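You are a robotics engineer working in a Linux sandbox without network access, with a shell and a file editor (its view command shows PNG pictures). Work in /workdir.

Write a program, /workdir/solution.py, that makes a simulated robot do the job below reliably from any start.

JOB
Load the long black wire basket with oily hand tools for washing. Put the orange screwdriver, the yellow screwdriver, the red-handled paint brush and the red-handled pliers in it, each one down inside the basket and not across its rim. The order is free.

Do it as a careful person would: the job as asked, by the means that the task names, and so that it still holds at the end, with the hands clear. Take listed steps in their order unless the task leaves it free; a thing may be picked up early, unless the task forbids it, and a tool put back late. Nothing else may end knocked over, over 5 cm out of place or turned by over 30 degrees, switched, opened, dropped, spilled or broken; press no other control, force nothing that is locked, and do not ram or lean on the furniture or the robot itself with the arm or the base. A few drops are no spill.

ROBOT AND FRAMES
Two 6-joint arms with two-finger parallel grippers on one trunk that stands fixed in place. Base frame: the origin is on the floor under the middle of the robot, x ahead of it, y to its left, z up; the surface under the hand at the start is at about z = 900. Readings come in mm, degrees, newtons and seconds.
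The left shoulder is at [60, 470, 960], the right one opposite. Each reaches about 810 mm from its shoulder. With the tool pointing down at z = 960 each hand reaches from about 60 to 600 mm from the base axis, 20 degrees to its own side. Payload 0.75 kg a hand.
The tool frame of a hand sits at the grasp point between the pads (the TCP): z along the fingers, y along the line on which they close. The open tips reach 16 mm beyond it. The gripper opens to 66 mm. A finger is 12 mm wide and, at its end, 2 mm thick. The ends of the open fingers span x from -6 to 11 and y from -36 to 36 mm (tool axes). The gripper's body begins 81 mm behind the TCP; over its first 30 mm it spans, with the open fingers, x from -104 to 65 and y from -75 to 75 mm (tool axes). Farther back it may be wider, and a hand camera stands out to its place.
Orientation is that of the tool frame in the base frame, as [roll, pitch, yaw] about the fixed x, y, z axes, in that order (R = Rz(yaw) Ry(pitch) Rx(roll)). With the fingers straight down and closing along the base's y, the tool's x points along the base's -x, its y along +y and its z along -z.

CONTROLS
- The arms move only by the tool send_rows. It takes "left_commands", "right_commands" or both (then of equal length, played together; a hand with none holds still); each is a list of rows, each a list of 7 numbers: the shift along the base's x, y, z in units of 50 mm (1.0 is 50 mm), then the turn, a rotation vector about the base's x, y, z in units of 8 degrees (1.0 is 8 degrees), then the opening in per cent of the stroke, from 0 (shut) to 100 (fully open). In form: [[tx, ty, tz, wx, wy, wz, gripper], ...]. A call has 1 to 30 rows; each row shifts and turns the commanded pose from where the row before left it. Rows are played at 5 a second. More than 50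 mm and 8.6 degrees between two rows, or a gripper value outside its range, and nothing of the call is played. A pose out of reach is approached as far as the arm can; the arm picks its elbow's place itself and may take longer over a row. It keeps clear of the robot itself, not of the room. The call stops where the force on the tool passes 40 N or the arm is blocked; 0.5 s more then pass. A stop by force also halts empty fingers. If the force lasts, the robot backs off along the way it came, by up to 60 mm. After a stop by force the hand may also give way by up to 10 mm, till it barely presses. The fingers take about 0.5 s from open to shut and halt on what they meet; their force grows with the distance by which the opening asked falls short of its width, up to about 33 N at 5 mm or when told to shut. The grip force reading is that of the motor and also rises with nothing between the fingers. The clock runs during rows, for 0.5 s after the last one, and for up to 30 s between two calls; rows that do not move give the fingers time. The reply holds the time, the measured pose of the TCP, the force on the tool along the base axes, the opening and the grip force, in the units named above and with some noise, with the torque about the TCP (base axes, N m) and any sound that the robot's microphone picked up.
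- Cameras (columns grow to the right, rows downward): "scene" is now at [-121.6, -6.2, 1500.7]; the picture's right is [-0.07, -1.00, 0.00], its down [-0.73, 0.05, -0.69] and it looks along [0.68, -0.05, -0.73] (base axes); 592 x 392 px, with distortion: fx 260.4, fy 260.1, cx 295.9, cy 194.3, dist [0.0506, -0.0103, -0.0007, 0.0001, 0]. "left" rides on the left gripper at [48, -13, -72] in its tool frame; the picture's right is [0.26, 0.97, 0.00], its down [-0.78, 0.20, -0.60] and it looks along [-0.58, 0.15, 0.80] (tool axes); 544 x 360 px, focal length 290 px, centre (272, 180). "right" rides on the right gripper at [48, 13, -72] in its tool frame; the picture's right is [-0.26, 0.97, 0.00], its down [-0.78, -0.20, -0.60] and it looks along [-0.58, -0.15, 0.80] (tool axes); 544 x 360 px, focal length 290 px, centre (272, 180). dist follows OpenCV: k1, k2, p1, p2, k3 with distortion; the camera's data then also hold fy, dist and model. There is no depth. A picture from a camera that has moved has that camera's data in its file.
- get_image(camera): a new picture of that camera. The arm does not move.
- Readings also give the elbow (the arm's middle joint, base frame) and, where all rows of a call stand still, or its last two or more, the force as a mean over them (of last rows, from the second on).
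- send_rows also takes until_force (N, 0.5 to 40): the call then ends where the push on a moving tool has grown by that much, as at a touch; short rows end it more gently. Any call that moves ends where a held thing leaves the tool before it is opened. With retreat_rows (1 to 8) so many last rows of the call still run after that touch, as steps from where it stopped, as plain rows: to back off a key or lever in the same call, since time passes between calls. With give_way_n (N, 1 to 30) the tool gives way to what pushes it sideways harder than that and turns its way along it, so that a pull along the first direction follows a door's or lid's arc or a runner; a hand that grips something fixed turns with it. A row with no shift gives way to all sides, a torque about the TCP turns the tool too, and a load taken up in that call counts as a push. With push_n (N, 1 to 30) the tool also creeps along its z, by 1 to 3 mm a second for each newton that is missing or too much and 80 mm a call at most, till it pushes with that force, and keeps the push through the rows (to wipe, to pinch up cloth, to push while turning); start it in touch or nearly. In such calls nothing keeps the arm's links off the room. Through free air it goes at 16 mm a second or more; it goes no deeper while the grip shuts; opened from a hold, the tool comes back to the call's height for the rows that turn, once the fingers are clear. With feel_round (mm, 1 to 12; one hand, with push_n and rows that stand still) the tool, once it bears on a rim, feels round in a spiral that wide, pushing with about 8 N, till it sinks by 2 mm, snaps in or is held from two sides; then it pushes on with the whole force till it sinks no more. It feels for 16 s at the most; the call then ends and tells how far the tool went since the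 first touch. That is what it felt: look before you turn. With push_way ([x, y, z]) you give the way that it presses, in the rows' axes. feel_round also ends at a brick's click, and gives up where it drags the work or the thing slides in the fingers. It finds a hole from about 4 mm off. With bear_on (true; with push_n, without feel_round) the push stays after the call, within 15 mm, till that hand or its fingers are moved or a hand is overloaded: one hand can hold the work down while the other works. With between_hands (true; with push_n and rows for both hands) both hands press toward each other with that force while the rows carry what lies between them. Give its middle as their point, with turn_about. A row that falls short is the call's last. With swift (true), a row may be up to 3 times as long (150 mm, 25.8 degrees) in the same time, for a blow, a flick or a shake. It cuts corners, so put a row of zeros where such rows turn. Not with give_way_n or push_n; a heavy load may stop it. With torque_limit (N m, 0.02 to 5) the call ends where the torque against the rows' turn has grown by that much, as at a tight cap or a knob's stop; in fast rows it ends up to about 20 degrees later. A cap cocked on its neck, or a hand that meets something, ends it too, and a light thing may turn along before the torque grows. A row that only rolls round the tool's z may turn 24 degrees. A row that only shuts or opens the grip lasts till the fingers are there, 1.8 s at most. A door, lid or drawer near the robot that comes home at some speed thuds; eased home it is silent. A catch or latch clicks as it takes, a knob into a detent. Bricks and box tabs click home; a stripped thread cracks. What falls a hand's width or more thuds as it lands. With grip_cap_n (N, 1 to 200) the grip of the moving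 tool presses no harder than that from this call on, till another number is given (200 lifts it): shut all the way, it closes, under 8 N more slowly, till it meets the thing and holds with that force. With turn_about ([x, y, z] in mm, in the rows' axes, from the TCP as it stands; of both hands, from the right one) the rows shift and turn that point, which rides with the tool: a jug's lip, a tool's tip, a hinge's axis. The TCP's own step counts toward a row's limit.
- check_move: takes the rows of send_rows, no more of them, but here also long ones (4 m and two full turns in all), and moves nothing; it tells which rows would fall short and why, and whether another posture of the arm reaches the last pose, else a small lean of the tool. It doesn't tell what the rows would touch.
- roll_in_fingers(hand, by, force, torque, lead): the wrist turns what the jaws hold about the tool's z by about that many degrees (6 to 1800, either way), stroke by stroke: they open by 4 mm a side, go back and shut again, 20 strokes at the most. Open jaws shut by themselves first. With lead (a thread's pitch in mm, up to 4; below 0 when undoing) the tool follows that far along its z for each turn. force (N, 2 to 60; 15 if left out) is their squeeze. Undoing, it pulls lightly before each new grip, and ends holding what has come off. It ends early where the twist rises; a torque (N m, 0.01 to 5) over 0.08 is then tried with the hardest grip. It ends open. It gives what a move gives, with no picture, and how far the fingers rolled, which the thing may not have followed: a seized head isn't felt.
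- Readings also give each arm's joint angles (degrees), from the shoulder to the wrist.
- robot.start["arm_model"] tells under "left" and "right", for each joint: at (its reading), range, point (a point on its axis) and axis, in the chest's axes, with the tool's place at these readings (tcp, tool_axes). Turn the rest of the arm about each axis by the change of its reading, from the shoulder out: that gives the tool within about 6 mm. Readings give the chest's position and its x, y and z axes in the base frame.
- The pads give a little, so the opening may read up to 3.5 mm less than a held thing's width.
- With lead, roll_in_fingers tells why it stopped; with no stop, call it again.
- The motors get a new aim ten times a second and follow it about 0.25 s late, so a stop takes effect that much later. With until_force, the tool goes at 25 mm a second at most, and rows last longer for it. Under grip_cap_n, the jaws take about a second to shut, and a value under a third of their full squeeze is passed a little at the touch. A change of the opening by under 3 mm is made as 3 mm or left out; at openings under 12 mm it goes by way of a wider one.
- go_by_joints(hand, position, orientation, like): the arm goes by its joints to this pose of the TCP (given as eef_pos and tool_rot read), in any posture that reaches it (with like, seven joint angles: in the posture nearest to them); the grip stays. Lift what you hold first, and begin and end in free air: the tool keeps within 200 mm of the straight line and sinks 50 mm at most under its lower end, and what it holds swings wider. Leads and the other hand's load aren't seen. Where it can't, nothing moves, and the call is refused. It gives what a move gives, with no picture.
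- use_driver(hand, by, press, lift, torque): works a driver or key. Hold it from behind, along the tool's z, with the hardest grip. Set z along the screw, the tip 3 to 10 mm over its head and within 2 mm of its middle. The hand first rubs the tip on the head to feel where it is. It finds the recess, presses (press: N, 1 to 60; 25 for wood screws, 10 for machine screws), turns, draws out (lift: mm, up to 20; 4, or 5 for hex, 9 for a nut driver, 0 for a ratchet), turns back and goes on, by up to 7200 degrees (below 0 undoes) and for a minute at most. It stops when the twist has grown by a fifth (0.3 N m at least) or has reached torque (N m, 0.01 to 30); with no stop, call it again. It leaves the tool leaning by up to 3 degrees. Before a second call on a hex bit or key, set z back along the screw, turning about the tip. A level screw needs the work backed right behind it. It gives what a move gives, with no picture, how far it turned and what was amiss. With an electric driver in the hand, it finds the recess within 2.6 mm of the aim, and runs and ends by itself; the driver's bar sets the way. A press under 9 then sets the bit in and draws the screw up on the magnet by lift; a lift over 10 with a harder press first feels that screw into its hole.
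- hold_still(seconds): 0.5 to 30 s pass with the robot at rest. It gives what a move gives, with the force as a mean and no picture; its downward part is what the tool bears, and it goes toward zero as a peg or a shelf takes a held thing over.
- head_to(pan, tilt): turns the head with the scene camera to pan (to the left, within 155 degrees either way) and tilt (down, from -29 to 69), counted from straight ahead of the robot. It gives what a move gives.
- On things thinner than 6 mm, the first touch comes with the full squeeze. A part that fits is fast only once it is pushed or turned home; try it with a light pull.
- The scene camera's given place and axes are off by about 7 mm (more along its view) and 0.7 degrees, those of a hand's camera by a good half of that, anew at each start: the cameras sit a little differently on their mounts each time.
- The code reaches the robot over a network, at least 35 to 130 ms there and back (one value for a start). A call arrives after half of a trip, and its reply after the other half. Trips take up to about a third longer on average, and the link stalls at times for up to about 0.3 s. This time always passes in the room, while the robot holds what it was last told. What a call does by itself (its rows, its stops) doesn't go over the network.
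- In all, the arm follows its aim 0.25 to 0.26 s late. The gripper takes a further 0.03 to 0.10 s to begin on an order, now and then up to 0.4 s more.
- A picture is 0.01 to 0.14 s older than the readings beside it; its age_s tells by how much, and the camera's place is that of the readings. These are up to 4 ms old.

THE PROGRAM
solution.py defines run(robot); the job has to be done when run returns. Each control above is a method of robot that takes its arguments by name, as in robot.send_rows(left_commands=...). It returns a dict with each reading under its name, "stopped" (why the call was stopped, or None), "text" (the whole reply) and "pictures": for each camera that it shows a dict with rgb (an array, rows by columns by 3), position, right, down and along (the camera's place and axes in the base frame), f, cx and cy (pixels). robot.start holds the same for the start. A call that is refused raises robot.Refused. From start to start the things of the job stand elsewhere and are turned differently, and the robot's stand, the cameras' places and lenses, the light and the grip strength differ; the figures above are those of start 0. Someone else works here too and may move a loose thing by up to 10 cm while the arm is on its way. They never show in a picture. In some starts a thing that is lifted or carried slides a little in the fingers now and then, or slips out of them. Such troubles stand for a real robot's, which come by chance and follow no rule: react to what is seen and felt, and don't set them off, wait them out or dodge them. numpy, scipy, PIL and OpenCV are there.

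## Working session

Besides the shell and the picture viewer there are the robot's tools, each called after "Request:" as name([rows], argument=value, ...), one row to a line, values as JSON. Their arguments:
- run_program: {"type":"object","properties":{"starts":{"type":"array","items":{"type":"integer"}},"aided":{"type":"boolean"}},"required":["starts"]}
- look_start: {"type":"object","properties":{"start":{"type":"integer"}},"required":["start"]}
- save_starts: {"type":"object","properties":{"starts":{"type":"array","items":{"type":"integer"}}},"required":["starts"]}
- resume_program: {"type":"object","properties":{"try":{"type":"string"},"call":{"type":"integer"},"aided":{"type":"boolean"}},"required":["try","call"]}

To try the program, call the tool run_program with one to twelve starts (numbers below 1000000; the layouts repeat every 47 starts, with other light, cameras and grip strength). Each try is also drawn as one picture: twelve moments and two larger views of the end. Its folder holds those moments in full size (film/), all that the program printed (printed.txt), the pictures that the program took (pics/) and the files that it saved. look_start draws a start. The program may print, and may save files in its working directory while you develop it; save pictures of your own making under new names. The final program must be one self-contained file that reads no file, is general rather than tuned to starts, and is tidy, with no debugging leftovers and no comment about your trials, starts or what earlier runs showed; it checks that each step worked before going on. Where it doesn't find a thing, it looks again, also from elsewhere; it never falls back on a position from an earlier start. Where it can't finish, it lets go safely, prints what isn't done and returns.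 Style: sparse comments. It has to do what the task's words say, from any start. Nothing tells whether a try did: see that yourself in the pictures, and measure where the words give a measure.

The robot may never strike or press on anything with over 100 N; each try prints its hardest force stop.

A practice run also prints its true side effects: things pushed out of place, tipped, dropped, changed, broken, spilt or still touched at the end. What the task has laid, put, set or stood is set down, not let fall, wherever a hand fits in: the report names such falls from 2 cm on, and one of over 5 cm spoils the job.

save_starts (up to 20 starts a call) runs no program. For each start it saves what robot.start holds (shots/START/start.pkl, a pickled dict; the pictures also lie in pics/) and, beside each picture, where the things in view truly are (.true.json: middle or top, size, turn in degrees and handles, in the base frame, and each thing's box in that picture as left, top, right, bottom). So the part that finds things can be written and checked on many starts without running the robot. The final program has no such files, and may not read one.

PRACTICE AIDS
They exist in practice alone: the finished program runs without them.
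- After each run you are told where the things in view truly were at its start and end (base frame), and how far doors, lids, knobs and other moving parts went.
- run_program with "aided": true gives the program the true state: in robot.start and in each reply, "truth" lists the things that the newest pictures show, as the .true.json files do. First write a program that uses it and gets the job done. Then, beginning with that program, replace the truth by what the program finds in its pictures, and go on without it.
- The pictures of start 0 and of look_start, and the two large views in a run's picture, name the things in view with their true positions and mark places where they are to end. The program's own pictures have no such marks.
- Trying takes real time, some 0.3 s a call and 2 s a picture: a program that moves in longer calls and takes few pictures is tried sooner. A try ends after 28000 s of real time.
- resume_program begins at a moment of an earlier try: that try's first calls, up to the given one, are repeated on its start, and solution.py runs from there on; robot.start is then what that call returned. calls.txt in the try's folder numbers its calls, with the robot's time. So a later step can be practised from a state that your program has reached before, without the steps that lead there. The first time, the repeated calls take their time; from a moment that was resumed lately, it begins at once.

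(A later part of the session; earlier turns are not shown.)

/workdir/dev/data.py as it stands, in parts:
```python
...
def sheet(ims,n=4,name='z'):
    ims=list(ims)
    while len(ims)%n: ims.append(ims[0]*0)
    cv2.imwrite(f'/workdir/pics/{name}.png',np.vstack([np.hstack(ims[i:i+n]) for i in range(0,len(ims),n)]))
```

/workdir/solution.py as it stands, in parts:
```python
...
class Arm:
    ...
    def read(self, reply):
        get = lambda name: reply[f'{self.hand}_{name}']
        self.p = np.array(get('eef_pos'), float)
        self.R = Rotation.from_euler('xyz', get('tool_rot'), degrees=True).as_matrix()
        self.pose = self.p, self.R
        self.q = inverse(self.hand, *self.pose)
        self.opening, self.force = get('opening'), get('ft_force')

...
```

Request:
run_program(starts=[172,173,174,175,176,188,189,190,191,192,193,194], aided=false)

```text
start 172: the program ran to its end; ended at 429 s after 297 calls; force stops 0; side effects: none; picture: runs/041_start172/film.png
truly, at the start (base frame, mm): orange screwdriver middle [386.0, -26.0, 920.0], turned -88.0 degrees; yellow screwdriver middle [306.0, -412.0, 913.0], turned 93.0 degrees; paint brush middle [436.0, 298.0, 908.0], turned -33.0 degrees; ring pliers middle [629.0, -452.0, 906.0], turned 98.0 degrees; hex key middle [454.0, -434.0, 902.0], turned -175.0 degrees; mesh basket middle [495.0, -80.0, 972.0], turned -90.0 degrees
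truly, at the end (base frame, mm): orange screwdriver middle [524.0, -57.0, 919.0], turned -87.0 degrees; yellow screwdriver middle [529.0, -122.0, 911.0], turned 79.0 degrees; paint brush middle [478.0, -21.0, 915.0], turned -86.0 degrees; ring pliers middle [487.0, -98.0, 927.0], turned -17.0 degrees; shift solenoid middle [522.0, -660.0, 1011.0], turned -158.0 degrees; shift solenoid middle [536.0, -692.0, 1011.0], turned -158.0 degrees; clutch drum middle [471.0, -759.0, 940.0], turned -90.0 degrees; valve body middle [504.0, -775.0, 1010.0], turned -158.0 degrees; shift solenoid middle [546.0, -720.0, 1011.0], turned -158.0 degrees; hex key middle [454.0, -434.0, 902.0], turned -175.0 degrees; shift solenoid middle [556.0, -751.0, 1011.0], turned -158.0 degrees; shift solenoid middle [568.0, -782.0, 1011.0], turned -158.0 degrees
truly, parts that move: pliers handle turns from 0 (shut) to 24 (open) degrees: -0 at the start, -0 to 3.8 on the way, 3.7 at the end; tester on key slides from 0 (shut) to 2 (open) mm: -0 at the start, -0 to -0 on the way, -0 at the end; test key slides from 0 (shut) to 2 (open) mm: -0 at the start, -0 to -0 on the way, -0 at the end; probe arm turns from -9 (shut) to 106 (open) degrees: 106 at the start, 106 to 106 on the way, 106 at the end; bath heat key slides from 0 (shut) to 2 (open) mm: -0 at the start, -0 to -0 on the way, -0 at the end; bath start key slides from 0 (shut) to 2 (open) mm: -0 at the start, -0 to -0 on the way, -0 at the end
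All four tools are in the basket.

start 173: the program ran to its end; ended at 446 s after 283 calls; force stops 0; side effects: none; picture: runs/041_start173/film.png
truly, at the start (base frame, mm): orange screwdriver middle [296.0, -25.0, 920.0], turned -101.0 degrees; yellow screwdriver middle [303.0, -439.0, 913.0], turned 91.0 degrees; paint brush middle [301.0, 292.0, 908.0], turned -49.0 degrees; ring pliers middle [501.0, -463.0, 907.0], turned -154.0 degrees; hex key middle [404.0, -434.0, 902.0], turned -175.0 degrees; mesh basket middle [445.0, -80.0, 972.0], turned -90.0 degrees; pliers handle middle [452.0, -473.0, 908.0], turned to -0.0 degrees (shut 0.0, open 24.0); funnel middle [580.0, 240.0, 962.0], turned -90.0 degrees
truly, at the end (base frame, mm): orange screwdriver middle [474.0, -84.0, 915.0], turned 82.0 degrees; yellow screwdriver middle [446.0, -46.0, 915.0], turned 69.0 degrees; paint brush middle [422.0, -49.0, 925.0], turned 84.0 degrees; ring pliers middle [460.0, -55.0, 931.0], turned -9.0 degrees; shift solenoid middle [472.0, -660.0, 1011.0], turned -158.0 degrees; shift solenoid middle [486.0, -692.0, 1011.0], turned -158.0 degrees; valve body middle [454.0, -775.0, 1010.0], turned -158.0 degrees; shift solenoid middle [496.0, -720.0, 1011.0], turned -158.0 degrees; clutch drum middle [421.0, -759.0, 940.0], turned -90.0 degrees; shift solenoid middle [506.0, -751.0, 1011.0], turned -158.0 degrees; shift solenoid middle [518.0, -782.0, 1011.0], turned -158.0 degrees
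truly, parts that move: pliers handle turns from 0 (shut) to 24 (open) degrees: -0 at the start, -0 to 17.5 on the way, 17.5 at the end; tester on key slides from 0 (shut) to 2 (open) mm: -0 at the start, -0 to -0 on the way, -0 at the end; test key slides from 0 (shut) to 2 (open) mm: -0 at the start, -0 to -0 on the way, -0 at the end; pump hub bush slides from 0 (shut) to 15 (open) mm: 0 at the start, 0 to 0 on the way, 0 at the end
yellow screwdriver: it is no longer under the hand
All four tools are in the basket.

start 174: the program ran to its end; ended at 438 s after 303 calls; force stops 0; side effects: none; picture: runs/041_start174/film.png
truly, at the start (base frame, mm): orange screwdriver middle [286.0, -31.0, 920.0], turned 103.0 degrees; mesh basket top [425.0, -12.0, 905.0], turned -89.0 degrees; yellow screwdriver middle [321.0, -320.0, 913.0], turned -148.0 degrees; paint brush middle [379.0, 345.0, 908.0], turned 170.0 degrees; ring pliers middle [573.0, -444.0, 906.0], turned 81.0 degrees; hex key middle [404.0, -434.0, 902.0], turned -175.0 degrees; mesh basket middle [425.0, -12.0, 972.0], turned -89.0 degrees; funnel middle [580.0, 240.0, 962.0], turned -90.0 degrees; pliers handle middle [593.0, -399.0, 906.0], turned to -0.0 degrees (shut 0.0, open 24.0)
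truly, at the end (base frame, mm): orange screwdriver middle [405.0, 14.0, 917.0], turned 87.0 degrees; yellow screwdriver middle [467.0, 9.0, 911.0], turned 86.0 degrees; paint brush middle [439.0, 53.0, 925.0], turned 102.0 degrees; ring pliers middle [435.0, -35.0, 932.0], turned -16.0 degrees; shift solenoid middle [472.0, -660.0, 1011.0], turned -158.0 degrees; shift solenoid middle [486.0, -692.0, 1011.0], turned -158.0 degrees; valve body middle [454.0, -775.0, 1010.0], turned -158.0 degrees; shift solenoid middle [496.0, -720.0, 1011.0], turned -158.0 degrees; clutch drum middle [421.0, -759.0, 940.0], turned -90.0 degrees; hex key middle [404.0, -434.0, 902.0], turned -175.0 degrees; shift solenoid middle [506.0, -751.0, 1011.0], turned -158.0 degrees; shift solenoid middle [518.0, -782.0, 1011.0], turned -158.0 degrees
truly, parts that move: pliers handle turns from 0 (shut) to 24 (open) degrees: -0 at the start, -0 to 10.5 on the way, 10.5 at the end; test key slides from 0 (shut) to 2 (open) mm: -0 at the start, -0 to -0 on the way, -0 at the end; tester on key slides from 0 (shut) to 2 (open) mm: -0 at the start, -0 to -0 on the way, -0 at the end; bath heat key slides from 0 (shut) to 2 (open) mm: -0 at the start, -0 to -0 on the way, -0 at the end; bath start key slides from 0 (shut) to 2 (open) mm: -0 at the start, -0 to -0 on the way, -0 at the end; pump hub bush slides from 0 (shut) to 15 (open) mm: 0 at the start, 0 to 0 on the way, 0 at the end
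paint brush: it is no longer under the hand
All four tools are in the basket.

start 175: the program ran to its end; ended at 459 s after 317 calls; force stops 0; side effects: none; picture: runs/041_start175/film.png
truly, at the start (base frame, mm): orange screwdriver middle [324.0, -28.0, 920.0], turned -98.0 degrees; yellow screwdriver middle [436.0, -409.0, 913.0], turned 176.0 degrees; paint brush middle [361.0, 182.0, 908.0], turned 4.0 degrees; ring pliers middle [667.0, -501.0, 906.0], turned -128.0 degrees; hex key middle [404.0, -484.0, 902.0], turned -175.0 degrees; shift solenoid middle [472.0, -710.0, 1011.0], turned -158.0 degrees; shift solenoid middle [486.0, -742.0, 1011.0], turned -158.0 degrees; shift solenoid middle [496.0, -770.0, 1011.0], turned -158.0 degrees; pliers handle middle [627.0, -531.0, 906.0], turned to -0.0 degrees (shut 0.0, open 24.0); shift solenoid middle [506.0, -801.0, 1011.0], turned -158.0 degrees; mesh basket middle [445.0, -130.0, 972.0], turned -90.0 degrees; clutch drum middle [421.0, -809.0, 940.0], turned -90.0 degrees; valve body middle [454.0, -825.0, 1010.0], turned -158.0 degrees; pump hub bush middle [600.0, 690.0, 945.0], slid to 0.0 (shut 0.0, open 15.0); valve body bolt middle [651.0, -390.0, 904.0], turned 131.0 degrees; pump hub middle [600.0, 690.0, 920.0], turned -90.0 degrees
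truly, at the end (base frame, mm): orange screwdriver middle [453.0, -128.0, 925.0], turned 94.0 degrees; yellow screwdriver middle [422.0, -174.0, 914.0], turned -96.0 degrees; paint brush middle [484.0, -140.0, 928.0], turned 91.0 degrees; ring pliers middle [417.0, -134.0, 925.0], turned -6.0 degrees; shift solenoid middle [472.0, -710.0, 1011.0], turned -158.0 degrees; hex key middle [404.0, -484.0, 902.0], turned -175.0 degrees; shift solenoid middle [486.0, -742.0, 1011.0], turned -158.0 degrees; shift solenoid middle [496.0, -770.0, 1011.0], turned -158.0 degrees; valve body middle [454.0, -825.0, 1010.0], turned -158.0 degrees; clutch drum middle [421.0, -809.0, 940.0], turned -90.0 degrees; shift solenoid middle [506.0, -801.0, 1011.0], turned -158.0 degrees; shift solenoid middle [518.0, -832.0, 1011.0], turned -158.0 degrees
truly, parts that move: pliers handle turns from 0 (shut) to 24 (open) degrees: -0 at the start, -0 to 0.5 on the way, 0.5 at the end; pump hub bush slides from 0 (shut) to 15 (open) mm: 0 at the start, 0 to 0 on the way, 0 at the end; test key slides from 0 (shut) to 2 (open) mm: -0 at the start, -0 to -0 on the way, -0 at the end; tester on key slides from 0 (shut) to 2 (open) mm: -0 at the start, -0 to -0 on the way, -0 at the end; bath heat key slides from 0 (shut) to 2 (open) mm: -0 at the start, -0 to -0 on the way, -0 at the end; sun gear bush slides from 0 (shut) to 15 (open) mm: 0 at the start, 0 to 0 on the way, 0 at the end; bath start key slides from 0 (shut) to 2 (open) mm: -0 at the start, -0 to -0 on the way, -0 at the end; probe arm turns from -9 (shut) to 106 (open) degrees: 106 at the start, 106 to 106 on the way, 106 at the end
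paint brush: stopped in row 11 (left hand): the held thing left the tool; the commanded pose is now the measured one
All four tools are in the basket.

start 176: the program ran to its end; ended at 446 s after 293 calls; force stops 0; side effects: none; picture: runs/041_start176/film.png
truly, at the start (base frame, mm): orange screwdriver middle [270.0, -26.0, 920.0], turned -75.0 degrees; yellow screwdriver middle [265.0, -352.0, 913.0], turned -96.0 degrees; paint brush middle [336.0, 275.0, 908.0], turned 152.0 degrees; ring pliers middle [548.0, -509.0, 906.0], turned -75.0 degrees; hex key middle [404.0, -434.0, 902.0], turned -175.0 degrees; shift solenoid middle [472.0, -660.0, 1011.0], turned -158.0 degrees; shift solenoid middle [486.0, -692.0, 1011.0], turned -158.0 degrees; shift solenoid middle [496.0, -720.0, 1011.0], turned -158.0 degrees; pliers handle middle [547.0, -559.0, 906.0], turned to -0.0 degrees (shut 0.0, open 24.0); shift solenoid middle [506.0, -751.0, 1011.0], turned -158.0 degrees; valve body middle [454.0, -775.0, 1010.0], turned -158.0 degrees; clutch drum middle [421.0, -759.0, 940.0], turned -90.0 degrees; shift solenoid middle [518.0, -782.0, 1011.0], turned -158.0 degrees; funnel middle [580.0, 240.0, 962.0], turned -90.0 degrees; spacer sleeve middle [609.0, -323.0, 903.0], turned -90.0 degrees; mesh basket middle [434.0, -109.0, 972.0], turned -90.0 degrees
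truly, at the end (base frame, mm): orange screwdriver middle [470.0, -109.0, 920.0], turned 87.0 degrees; yellow screwdriver middle [413.0, -91.0, 915.0], turned 98.0 degrees; paint brush middle [434.0, -93.0, 924.0], turned 88.0 degrees; ring pliers middle [418.0, -107.0, 935.0], turned -12.0 degrees; shift solenoid middle [472.0, -660.0, 1011.0], turned -158.0 degrees; shift solenoid middle [486.0, -692.0, 1011.0], turned -158.0 degrees; valve body middle [454.0, -775.0, 1010.0], turned -158.0 degrees; clutch drum middle [421.0, -759.0, 940.0], turned -90.0 degrees; shift solenoid middle [496.0, -720.0, 1011.0], turned -158.0 degrees; hex key middle [404.0, -434.0, 902.0], turned -175.0 degrees; shift solenoid middle [506.0, -751.0, 1011.0], turned -158.0 degrees; shift solenoid middle [518.0, -782.0, 1011.0], turned -158.0 degrees
truly, parts that move: pliers handle turns from 0 (shut) to 24 (open) degrees: -0 at the start, -0 to 2.7 on the way, 2.7 at the end; bath heat key slides from 0 (shut) to 2 (open) mm: -0 at the start, -0 to -0 on the way, -0 at the end; bath start key slides from 0 (shut) to 2 (open) mm: -0 at the start, -0 to -0 on the way, -0 at the end; tester on key slides from 0 (shut) to 2 (open) mm: -0 at the start, -0 to -0 on the way, -0 at the end; pump hub bush slides from 0 (shut) to 15 (open) mm: 0 at the start, 0 to 0 on the way, 0 at the end; test key slides from 0 (shut) to 2 (open) mm: -0 at the start, -0 to -0 on the way, -0 at the end
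pliers: it is no longer under the hand
All four tools are in the basket.

start 188: the program ran to its end; ended at 398 s after 278 calls; force stops 0; side effects: none; picture: runs/041_start188/film.png
truly, at the start (base frame, mm): orange screwdriver middle [261.0, 33.0, 920.0], turned 96.0 degrees; mesh basket top [445.0, -80.0, 905.0], turned -90.0 degrees; yellow screwdriver middle [323.0, -393.0, 913.0], turned -100.0 degrees; paint brush middle [426.0, 271.0, 908.0], turned 91.0 degrees; ring pliers middle [599.0, -441.0, 906.0], turned 94.0 degrees; mesh basket middle [445.0, -80.0, 972.0], turned -90.0 degrees; hex key middle [404.0, -434.0, 902.0], turned -175.0 degrees; funnel middle [580.0, 240.0, 962.0], turned -90.0 degrees
truly, at the end (base frame, mm): orange screwdriver middle [439.0, -90.0, 917.0], turned 84.0 degrees; mesh basket top [443.0, -80.0, 905.0], turned -91.0 degrees; yellow screwdriver middle [475.0, -66.0, 914.0], turned 88.0 degrees; paint brush middle [461.0, -53.0, 927.0], turned 98.0 degrees; ring pliers middle [414.0, -64.0, 920.0], turned -1.0 degrees; shift solenoid middle [472.0, -660.0, 1011.0], turned -158.0 degrees; shift solenoid middle [486.0, -692.0, 1011.0], turned -158.0 degrees; valve body middle [454.0, -775.0, 1010.0], turned -158.0 degrees; clutch drum middle [421.0, -759.0, 940.0], turned -90.0 degrees; shift solenoid middle [496.0, -720.0, 1011.0], turned -158.0 degrees; hex key middle [404.0, -434.0, 902.0], turned -175.0 degrees; shift solenoid middle [506.0, -751.0, 1011.0], turned -158.0 degrees; shift solenoid middle [518.0, -782.0, 1011.0], turned -158.0 degrees
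truly, parts that move: pliers handle turns from 0 (shut) to 24 (open) degrees: -0 at the start, -0 to 3 on the way, 3 at the end; test key slides from 0 (shut) to 2 (open) mm: -0 at the start, -0 to -0 on the way, -0 at the end; tester on key slides from 0 (shut) to 2 (open) mm: -0 at the start, -0 to -0 on the way, -0 at the end; pump hub bush slides from 0 (shut) to 15 (open) mm: 0 at the start, 0 to 0 on the way, 0 at the end; bath start key slides from 0 (shut) to 2 (open) mm: -0 at the start, -0 to -0 on the way, -0 at the end; bath heat key slides from 0 (shut) to 2 (open) mm: -0 at the start, -0 to -0 on the way, -0 at the end
All four tools are in the basket.

start 189: the program ran to its end; ended at 511 s after 353 calls; force stops 0; side effects: none; picture: runs/041_start189/film.png
truly, at the start (base frame, mm): orange screwdriver middle [337.0, -116.0, 920.0], turned -95.0 degrees; mesh basket top [454.0, -58.0, 905.0], turned -94.0 degrees; yellow screwdriver middle [331.0, -480.0, 913.0], turned 92.0 degrees; paint brush middle [390.0, 245.0, 908.0], turned -154.0 degrees; ring pliers middle [566.0, -434.0, 906.0], turned -21.0 degrees; mesh basket middle [454.0, -58.0, 972.0], turned -94.0 degrees; hex key middle [454.0, -484.0, 902.0], turned -175.0 degrees
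truly, at the end (base frame, mm): orange screwdriver middle [488.0, -76.0, 920.0], turned 78.0 degrees; mesh basket top [455.0, -58.0, 905.0], turned -94.0 degrees; yellow screwdriver middle [450.0, -104.0, 914.0], turned -108.0 degrees; paint brush middle [431.0, -61.0, 919.0], turned 81.0 degrees; ring pliers middle [484.0, -12.0, 942.0], turned 6.0 degrees; shift solenoid middle [522.0, -710.0, 1011.0], turned -158.0 degrees; hex key middle [454.0, -484.0, 902.0], turned -175.0 degrees; shift solenoid middle [536.0, -742.0, 1011.0], turned -158.0 degrees; clutch drum middle [471.0, -809.0, 940.0], turned -90.0 degrees; valve body middle [504.0, -825.0, 1010.0], turned -158.0 degrees; shift solenoid middle [546.0, -770.0, 1011.0], turned -158.0 degrees; shift solenoid middle [556.0, -801.0, 1011.0], turned -158.0 degrees
truly, parts that move: pliers handle turns from 0 (shut) to 24 (open) degrees: -0 at the start, -0 to 6 on the way, 6 at the end; tester on key slides from 0 (shut) to 2 (open) mm: -0 at the start, -0 to -0 on the way, -0 at the end; test key slides from 0 (shut) to 2 (open) mm: -0 at the start, -0 to -0 on the way, -0 at the end; pump hub bush slides from 0 (shut) to 15 (open) mm: 0 at the start, 0 to 0 on the way, 0 at the end; bath heat key slides from 0 (shut) to 2 (open) mm: -0 at the start, -0 to -0 on the way, -0 at the end; bath start key slides from 0 (shut) to 2 (open) mm: -0 at the start, -0 to -0 on the way, -0 at the end
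orange screwdriver: it is no longer under the hand
orange screwdriver: it is no longer under the hand
paint brush: it is no longer under the hand
All four tools are in the basket.

start 190: the program ran to its end; ended at 585 s after 384 calls; force stops 0; side effects: none; picture: runs/041_start190/film.png
truly, at the start (base frame, mm): orange screwdriver middle [375.0, 94.0, 920.0], turned 97.0 degrees; mesh basket top [495.0, 70.0, 905.0], turned -90.0 degrees; yellow screwdriver middle [329.0, -279.0, 913.0], turned 98.0 degrees; paint brush middle [409.0, 354.0, 908.0], turned 4.0 degrees; ring pliers middle [615.0, -333.0, 906.0], turned 121.0 degrees; shift solenoid middle [522.0, -510.0, 1011.0], turned -158.0 degrees; shift solenoid middle [536.0, -542.0, 1011.0], turned -158.0 degrees; shift solenoid middle [546.0, -570.0, 1011.0], turned -158.0 degrees; valve body middle [504.0, -625.0, 1010.0], turned -158.0 degrees; clutch drum middle [471.0, -609.0, 940.0], turned -90.0 degrees; shift solenoid middle [556.0, -601.0, 1011.0], turned -158.0 degrees; shift solenoid middle [568.0, -632.0, 1011.0], turned -158.0 degrees; shift solenoid middle [586.0, -688.0, 1011.0], turned -158.0 degrees; funnel middle [630.0, 390.0, 962.0], turned -90.0 degrees; pliers handle middle [601.0, -285.0, 906.0], turned to -0.0 degrees (shut 0.0, open 24.0)
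truly, at the end (base frame, mm): orange screwdriver middle [488.0, 21.0, 921.0], turned -98.0 degrees; mesh basket top [495.0, 69.0, 905.0], turned -90.0 degrees; yellow screwdriver middle [527.0, 35.0, 911.0], turned 87.0 degrees; paint brush middle [515.0, 92.0, 949.0], turned -91.0 degrees; ring pliers middle [523.0, 5.0, 958.0], turned -39.0 degrees; valve body middle [504.0, -625.0, 1010.0], turned -158.0 degrees; clutch drum middle [471.0, -609.0, 940.0], turned -90.0 degrees; shift solenoid middle [522.0, -510.0, 1011.0], turned -158.0 degrees; shift solenoid middle [536.0, -542.0, 1011.0], turned -158.0 degrees; shift solenoid middle [546.0, -570.0, 1011.0], turned -158.0 degrees; shift solenoid middle [556.0, -601.0, 1011.0], turned -158.0 degrees; shift solenoid middle [568.0, -632.0, 1011.0], turned -158.0 degrees; shift solenoid middle [586.0, -688.0, 1011.0], turned -158.0 degrees
truly, parts that move: pliers handle turns from 0 (shut) to 24 (open) degrees: -0 at the start, -0 to 10.7 on the way, 10.7 at the end; tester on key slides from 0 (shut) to 2 (open) mm: -0 at the start, -0 to -0 on the way, -0 at the end; test key slides from 0 (shut) to 2 (open) mm: -0 at the start, -0 to -0 on the way, -0 at the end; probe arm turns from -9 (shut) to 106 (open) degrees: 106 at the start, 106 to 106 on the way, 106 at the end
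yellow screwdriver: stopped in row 6 (right hand): the held thing left the tool; the commanded pose is now the measured one
orange screwdriver: it is no longer under the hand
pliers: it was not seen from above
pliers: it was not seen from above
All four tools are in the basket.

start 191: the program ran to its end; ended at 436 s after 286 calls; force stops 0; side effects: none; picture: runs/041_start191/film.png
truly, at the start (base frame, mm): orange screwdriver middle [298.0, -55.0, 920.0], turned 84.0 degrees; mesh basket top [429.0, -108.0, 905.0], turned 92.0 degrees; yellow screwdriver middle [258.0, -339.0, 913.0], turned -96.0 degrees; paint brush middle [374.0, 211.0, 908.0], turned -168.0 degrees; ring pliers middle [540.0, -503.0, 906.0], turned 105.0 degrees; mesh basket middle [429.0, -108.0, 972.0], turned 92.0 degrees; hex key middle [404.0, -434.0, 902.0], turned -175.0 degrees; funnel middle [580.0, 240.0, 962.0], turned -90.0 degrees; pliers handle middle [541.0, -453.0, 906.0], turned to -0.0 degrees (shut 0.0, open 24.0)
truly, at the end (base frame, mm): orange screwdriver middle [392.0, -161.0, 920.0], turned 100.0 degrees; yellow screwdriver middle [403.0, -99.0, 915.0], turned 105.0 degrees; paint brush middle [435.0, -133.0, 925.0], turned 106.0 degrees; ring pliers middle [452.0, -86.0, 919.0], turned -173.0 degrees; shift solenoid middle [472.0, -660.0, 1011.0], turned -158.0 degrees; shift solenoid middle [486.0, -692.0, 1011.0], turned -158.0 degrees; valve body middle [454.0, -775.0, 1010.0], turned -158.0 degrees; shift solenoid middle [496.0, -720.0, 1011.0], turned -158.0 degrees; clutch drum middle [421.0, -759.0, 940.0], turned -90.0 degrees; shift solenoid middle [506.0, -751.0, 1011.0], turned -158.0 degrees; shift solenoid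 middle [518.0, -782.0, 1011.0], turned -158.0 degrees
truly, parts that move: pliers handle turns from 0 (shut) to 24 (open) degrees: -0 at the start, -0 to 1 on the way, 0.3 at the end; test key slides from 0 (shut) to 2 (open) mm: -0 at the start, -0 to -0 on the way, -0 at the end; tester on key slides from 0 (shut) to 2 (open) mm: -0 at the start, -0 to -0 on the way, -0 at the end; pump hub bush slides from 0 (shut) to 15 (open) mm: 0 at the start, 0 to 0 on the way, 0 at the end
All four tools are in the basket.

start 192: the program ran to its end; ended at 620 s after 424 calls; force stops 1, the hardest at 41 N; side effects: none; picture: runs/041_start192/film.png
truly, at the start (base frame, mm): orange screwdriver middle [295.0, -10.0, 920.0], turned -106.0 degrees; mesh basket top [429.0, -78.0, 905.0], turned 89.0 degrees; yellow screwdriver middle [289.0, -371.0, 913.0], turned 62.0 degrees; paint brush middle [388.0, 382.0, 908.0], turned 80.0 degrees; ring pliers middle [632.0, -418.0, 906.0], turned 161.0 degrees; shift solenoid middle [472.0, -610.0, 1011.0], turned -158.0 degrees; hex key middle [404.0, -384.0, 902.0], turned -175.0 degrees; shift solenoid middle [486.0, -642.0, 1011.0], turned -158.0 degrees; shift solenoid middle [496.0, -670.0, 1011.0], turned -158.0 degrees; valve body middle [454.0, -725.0, 1010.0], turned -158.0 degrees; shift solenoid middle [506.0, -701.0, 1011.0], turned -158.0 degrees; clutch drum middle [421.0, -709.0, 940.0], turned -90.0 degrees; shift solenoid middle [518.0, -732.0, 1011.0], turned -158.0 degrees; pliers handle middle [591.0, -391.0, 906.0], turned to -0.0 degrees (shut 0.0, open 24.0); funnel middle [580.0, 290.0, 962.0], turned -90.0 degrees; shift solenoid middle [536.0, -788.0, 1011.0], turned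 -158.0 degrees
truly, at the end (base frame, mm): orange screwdriver middle [447.0, -27.0, 945.0], turned -78.0 degrees; yellow screwdriver middle [438.0, -82.0, 914.0], turned -88.0 degrees; paint brush middle [389.0, -126.0, 928.0], turned 88.0 degrees; ring pliers middle [424.0, -92.0, 940.0], turned -9.0 degrees; shift solenoid middle [472.0, -610.0, 1011.0], turned -158.0 degrees; shift solenoid middle [486.0, -642.0, 1011.0], turned -158.0 degrees; valve body middle [454.0, -725.0, 1010.0], turned -158.0 degrees; clutch drum middle [421.0, -709.0, 940.0], turned -90.0 degrees; shift solenoid middle [496.0, -670.0, 1011.0], turned -158.0 degrees; shift solenoid middle [506.0, -701.0, 1011.0], turned -158.0 degrees; shift solenoid middle [518.0, -732.0, 1011.0], turned -158.0 degrees; shift solenoid middle [536.0, -788.0, 1011.0], turned -158.0 degrees
truly, parts that move: pliers handle turns from 0 (shut) to 24 (open) degrees: -0 at the start, -0 to 11.1 on the way, 11.1 at the end; tester on key slides from 0 (shut) to 2 (open) mm: -0 at the start, -0 to -0 on the way, -0 at the end; test key slides from 0 (shut) to 2 (open) mm: -0 at the start, -0 to -0 on the way, -0 at the end; bath heat key slides from 0 (shut) to 2 (open) mm: -0 at the start, -0 to -0 on the way, -0 at the end; pump hub bush slides from 0 (shut) to 15 (open) mm: 0 at the start, 0 to 0 on the way, 0 at the end
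yellow screwdriver: stopped in row 7 (right hand): the held thing left the tool; the commanded pose is now the measured one
yellow screwdriver: a finger has not come down to the bench
yellow screwdriver: a finger has not come down to the bench
orange screwdriver: stopped in row 10 (right hand): the held thing left the tool; the commanded pose is now the measured one
paint brush: it was not seen from above
All four tools are in the basket.

start 193: the program ran to its end; ended at 466 s after 322 calls; force stops 0; side effects: none; picture: runs/041_start193/film.png
truly, at the start (base frame, mm): orange screwdriver middle [349.0, -16.0, 920.0], turned 86.0 degrees; mesh basket top [444.0, -85.0, 905.0], turned -91.0 degrees; yellow screwdriver middle [295.0, -335.0, 913.0], turned -56.0 degrees; paint brush middle [290.0, 251.0, 908.0], turned 96.0 degrees; ring pliers middle [551.0, -470.0, 906.0], turned -2.0 degrees; mesh basket middle [444.0, -85.0, 972.0], turned -91.0 degrees; hex key middle [404.0, -484.0, 902.0], turned -175.0 degrees; pump hub bush middle [600.0, 690.0, 945.0], slid to 0.0 (shut 0.0, open 15.0); pump hub middle [600.0, 690.0, 920.0], turned -90.0 degrees; funnel middle [580.0, 190.0, 962.0], turned -90.0 degrees
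truly, at the end (base frame, mm): orange screwdriver middle [412.0, -65.0, 926.0], turned -96.0 degrees; mesh basket top [444.0, -85.0, 905.0], turned -91.0 degrees; yellow screwdriver middle [436.0, -73.0, 915.0], turned 90.0 degrees; paint brush middle [463.0, -89.0, 912.0], turned 88.0 degrees; ring pliers middle [445.0, -117.0, 929.0], turned -22.0 degrees; shift solenoid middle [472.0, -710.0, 1011.0], turned -158.0 degrees; hex key middle [404.0, -484.0, 902.0], turned -175.0 degrees; shift solenoid middle [486.0, -742.0, 1011.0], turned -158.0 degrees; shift solenoid middle [496.0, -770.0, 1011.0], turned -158.0 degrees; clutch drum middle [421.0, -809.0, 940.0], turned -90.0 degrees; valve body middle [454.0, -825.0, 1010.0], turned -158.0 degrees; shift solenoid middle [506.0, -801.0, 1011.0], turned -158.0 degrees; shift solenoid middle [518.0, -832.0, 1011.0], turned -158.0 degrees
truly, parts that move: pump hub bush slides from 0 (shut) to 15 (open) mm: 0 at the start, 0 to 0 on the way, 0 at the end; pliers handle turns from 0 (shut) to 24 (open) degrees: -0 at the start, -0 to 4.8 on the way, 4.8 at the end; test key slides from 0 (shut) to 2 (open) mm: -0 at the start, -0 to -0 on the way, -0 at the end; tester on key slides from 0 (shut) to 2 (open) mm: -0 at the start, -0 to -0 on the way, -0 at the end; probe arm turns from -9 (shut) to 106 (open) degrees: 106 at the start, 106 to 106 on the way, 106 at the end; sun gear bush slides from 0 (shut) to 15 (open) mm: 0 at the start, 0 to 0 on the way, 0 at the end
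orange screwdriver: it was not seen from above
paint brush: it is no longer under the hand
All four tools are in the basket.

start 194: the program ran to its end; ended at 463 s after 307 calls; force stops 0; side effects: none; picture: runs/041_start194/film.png
truly, at the start (base frame, mm): orange screwdriver middle [319.0, -34.0, 920.0], turned 99.0 degrees; mesh basket top [495.0, -80.0, 905.0], turned -90.0 degrees; yellow screwdriver middle [414.0, -249.0, 913.0], turned 93.0 degrees; paint brush middle [477.0, 294.0, 908.0], turned 97.0 degrees; ring pliers middle [605.0, -465.0, 906.0], turned -3.0 degrees; hex key middle [454.0, -434.0, 902.0], turned -175.0 degrees; mesh basket middle [495.0, -80.0, 972.0], turned -90.0 degrees
truly, at the end (base frame, mm): orange screwdriver middle [478.0, -111.0, 918.0], turned 97.0 degrees; yellow screwdriver middle [533.0, -151.0, 918.0], turned -89.0 degrees; paint brush middle [497.0, -70.0, 912.0], turned 101.0 degrees; ring pliers middle [491.0, -55.0, 932.0], turned -18.0 degrees; shift solenoid middle [522.0, -660.0, 1011.0], turned -158.0 degrees; shift solenoid middle [536.0, -692.0, 1011.0], turned -158.0 degrees; clutch drum middle [471.0, -759.0, 940.0], turned -90.0 degrees; valve body middle [504.0, -775.0, 1010.0], turned -158.0 degrees; shift solenoid middle [546.0, -720.0, 1011.0], turned -158.0 degrees; hex key middle [454.0, -434.0, 902.0], turned -175.0 degrees; shift solenoid middle [556.0, -751.0, 1011.0], turned -158.0 degrees; shift solenoid middle [568.0, -782.0, 1011.0], turned -158.0 degrees
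truly, parts that move: pliers handle turns from 0 (shut) to 24 (open) degrees: -0 at the start, -0 to 7.7 on the way, 3.9 at the end; tester on key slides from 0 (shut) to 2 (open) mm: -0 at the start, -0 to -0 on the way, -0 at the end; test key slides from 0 (shut) to 2 (open) mm: -0 at the start, -0 to -0 on the way, -0 at the end; pump hub bush slides from 0 (shut) to 15 (open) mm: 0 at the start, 0 to 0 on the way, 0 at the end
yellow screwdriver: it is no longer under the hand
All four tools are in the basket.
```

```bash
cd /workdir && cp solution.py /workdir/dev/final_v1.py && ls runs/041_start190/pics | tail -12 | tr '\n' ' '; ls runs/041_start190/film | tr '\n' ' '; cat > dev/t_fin.py <<'EOF'
import sys,glob,cv2,numpy as np
sys.path.insert(0,'/workdir/dev'); from data import sheet
ims=[]
for d in sorted(glob.glob(f'/workdir/runs/{sys.argv[1]}_*'),key=lambda d:int(d.split('start')[1])):
    fs=sorted(glob.glob(d+'/pics/*.png')+glob.glob(d+'/pics/*.jpg'))
    hand=[f for f in fs if 'scene' not in f.split('/')[-1]][-1]; scene=[f for f in fs if 'scene' in f.split('/')[-1]][-1]
    a=cv2.resize(cv2.imread(hand)[:,90:450],(250,250),interpolation=cv2.INTER_AREA)
    b=cv2.resize(cv2.imread(scene)[105:265,205:400],(305,250),interpolation=cv2.INTER_CUBIC)
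    im=np.hstack([a,b]); cv2.putText(im,d.split('start')[1],(4,242),0,.7,(0,255,255),2); ims.append(im)
sheet(ims,3)
EOF
python3 dev/t_fin.py 041
```

```text
404_scene.json 404_scene.png 405_right.json 405_right.png 407_scene.json 407_scene.png 410_left.json 410_left.png 413_left.json 413_left.png 415_scene.json 415_scene.png 00_0s.png 01_46s.png 02_95s.png 03_135s.png 04_190s.png 05_264s.png 06_356s.png 07_370s.png 08_432s.png 09_461s.png 10_554s.png 11_585s.png 
```

View /workdir/pics/z.png

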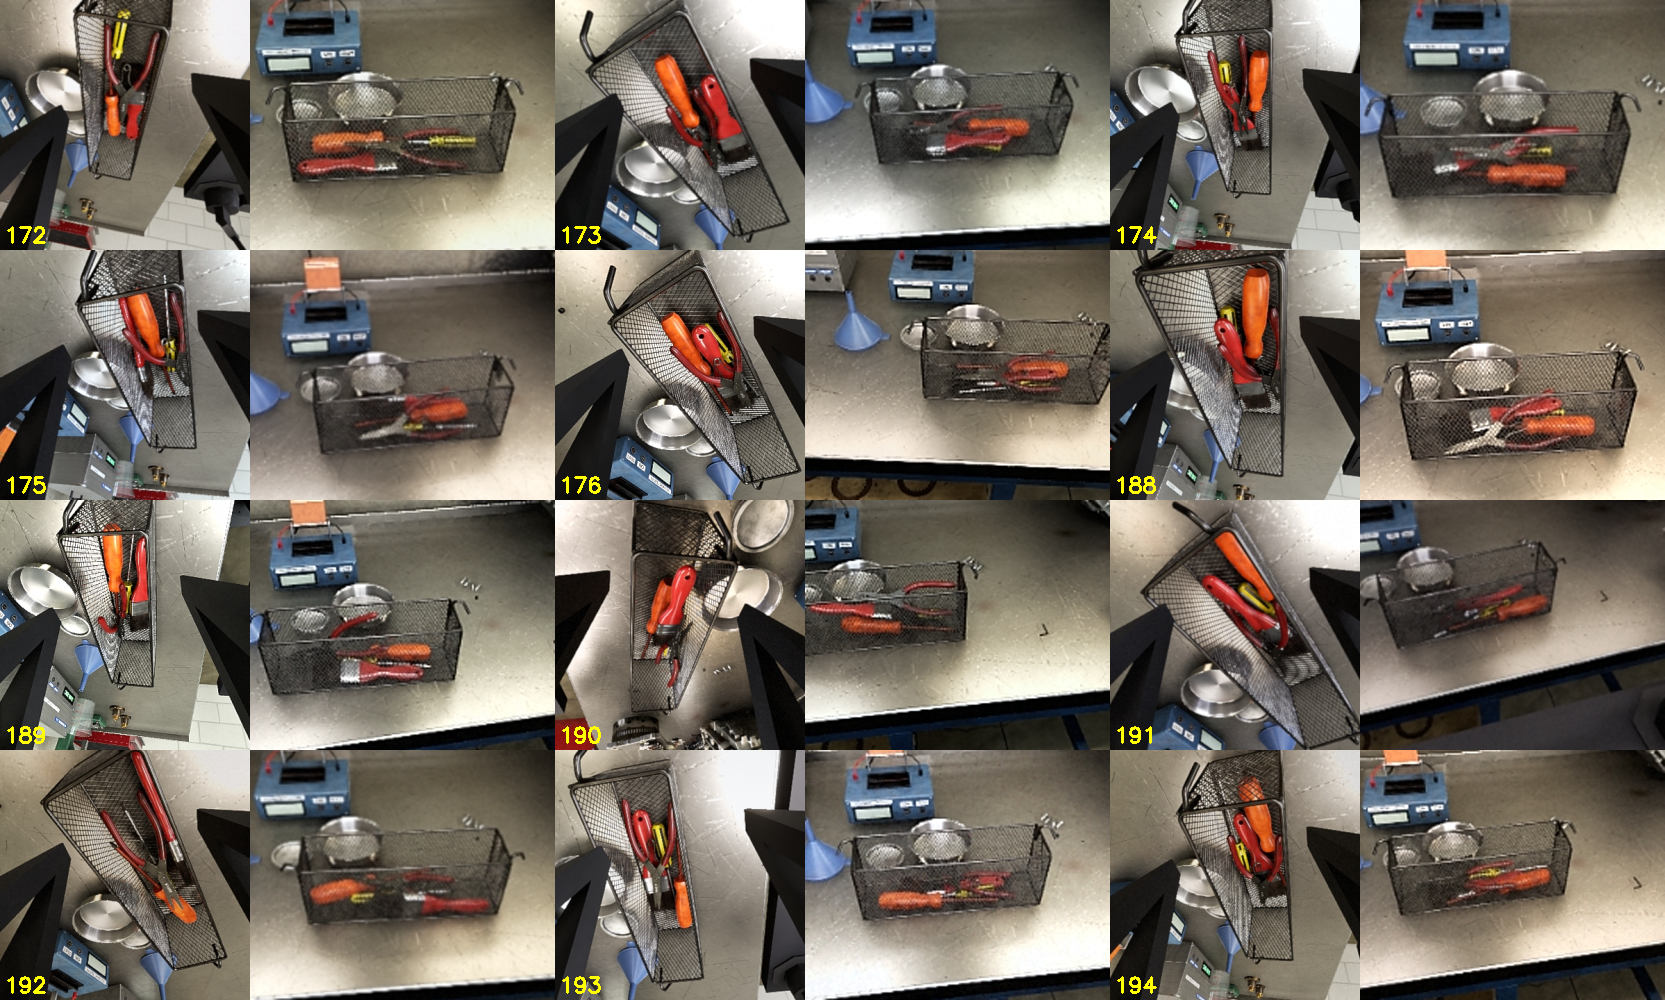

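```bash
cd /workdir && ls && cmp solution.py dev/final_v1.py && wc -l solution.py && python3 -c "import ast;ast.parse(open('solution.py').read())" && grep -n "truth\|open(\|imwrite\|devlib" solution.py | head
```

```text
dev
mk.sh
pics
runs
sheet.py
shots
solution.py
src
start0
tab.py
1511 solution.py
```

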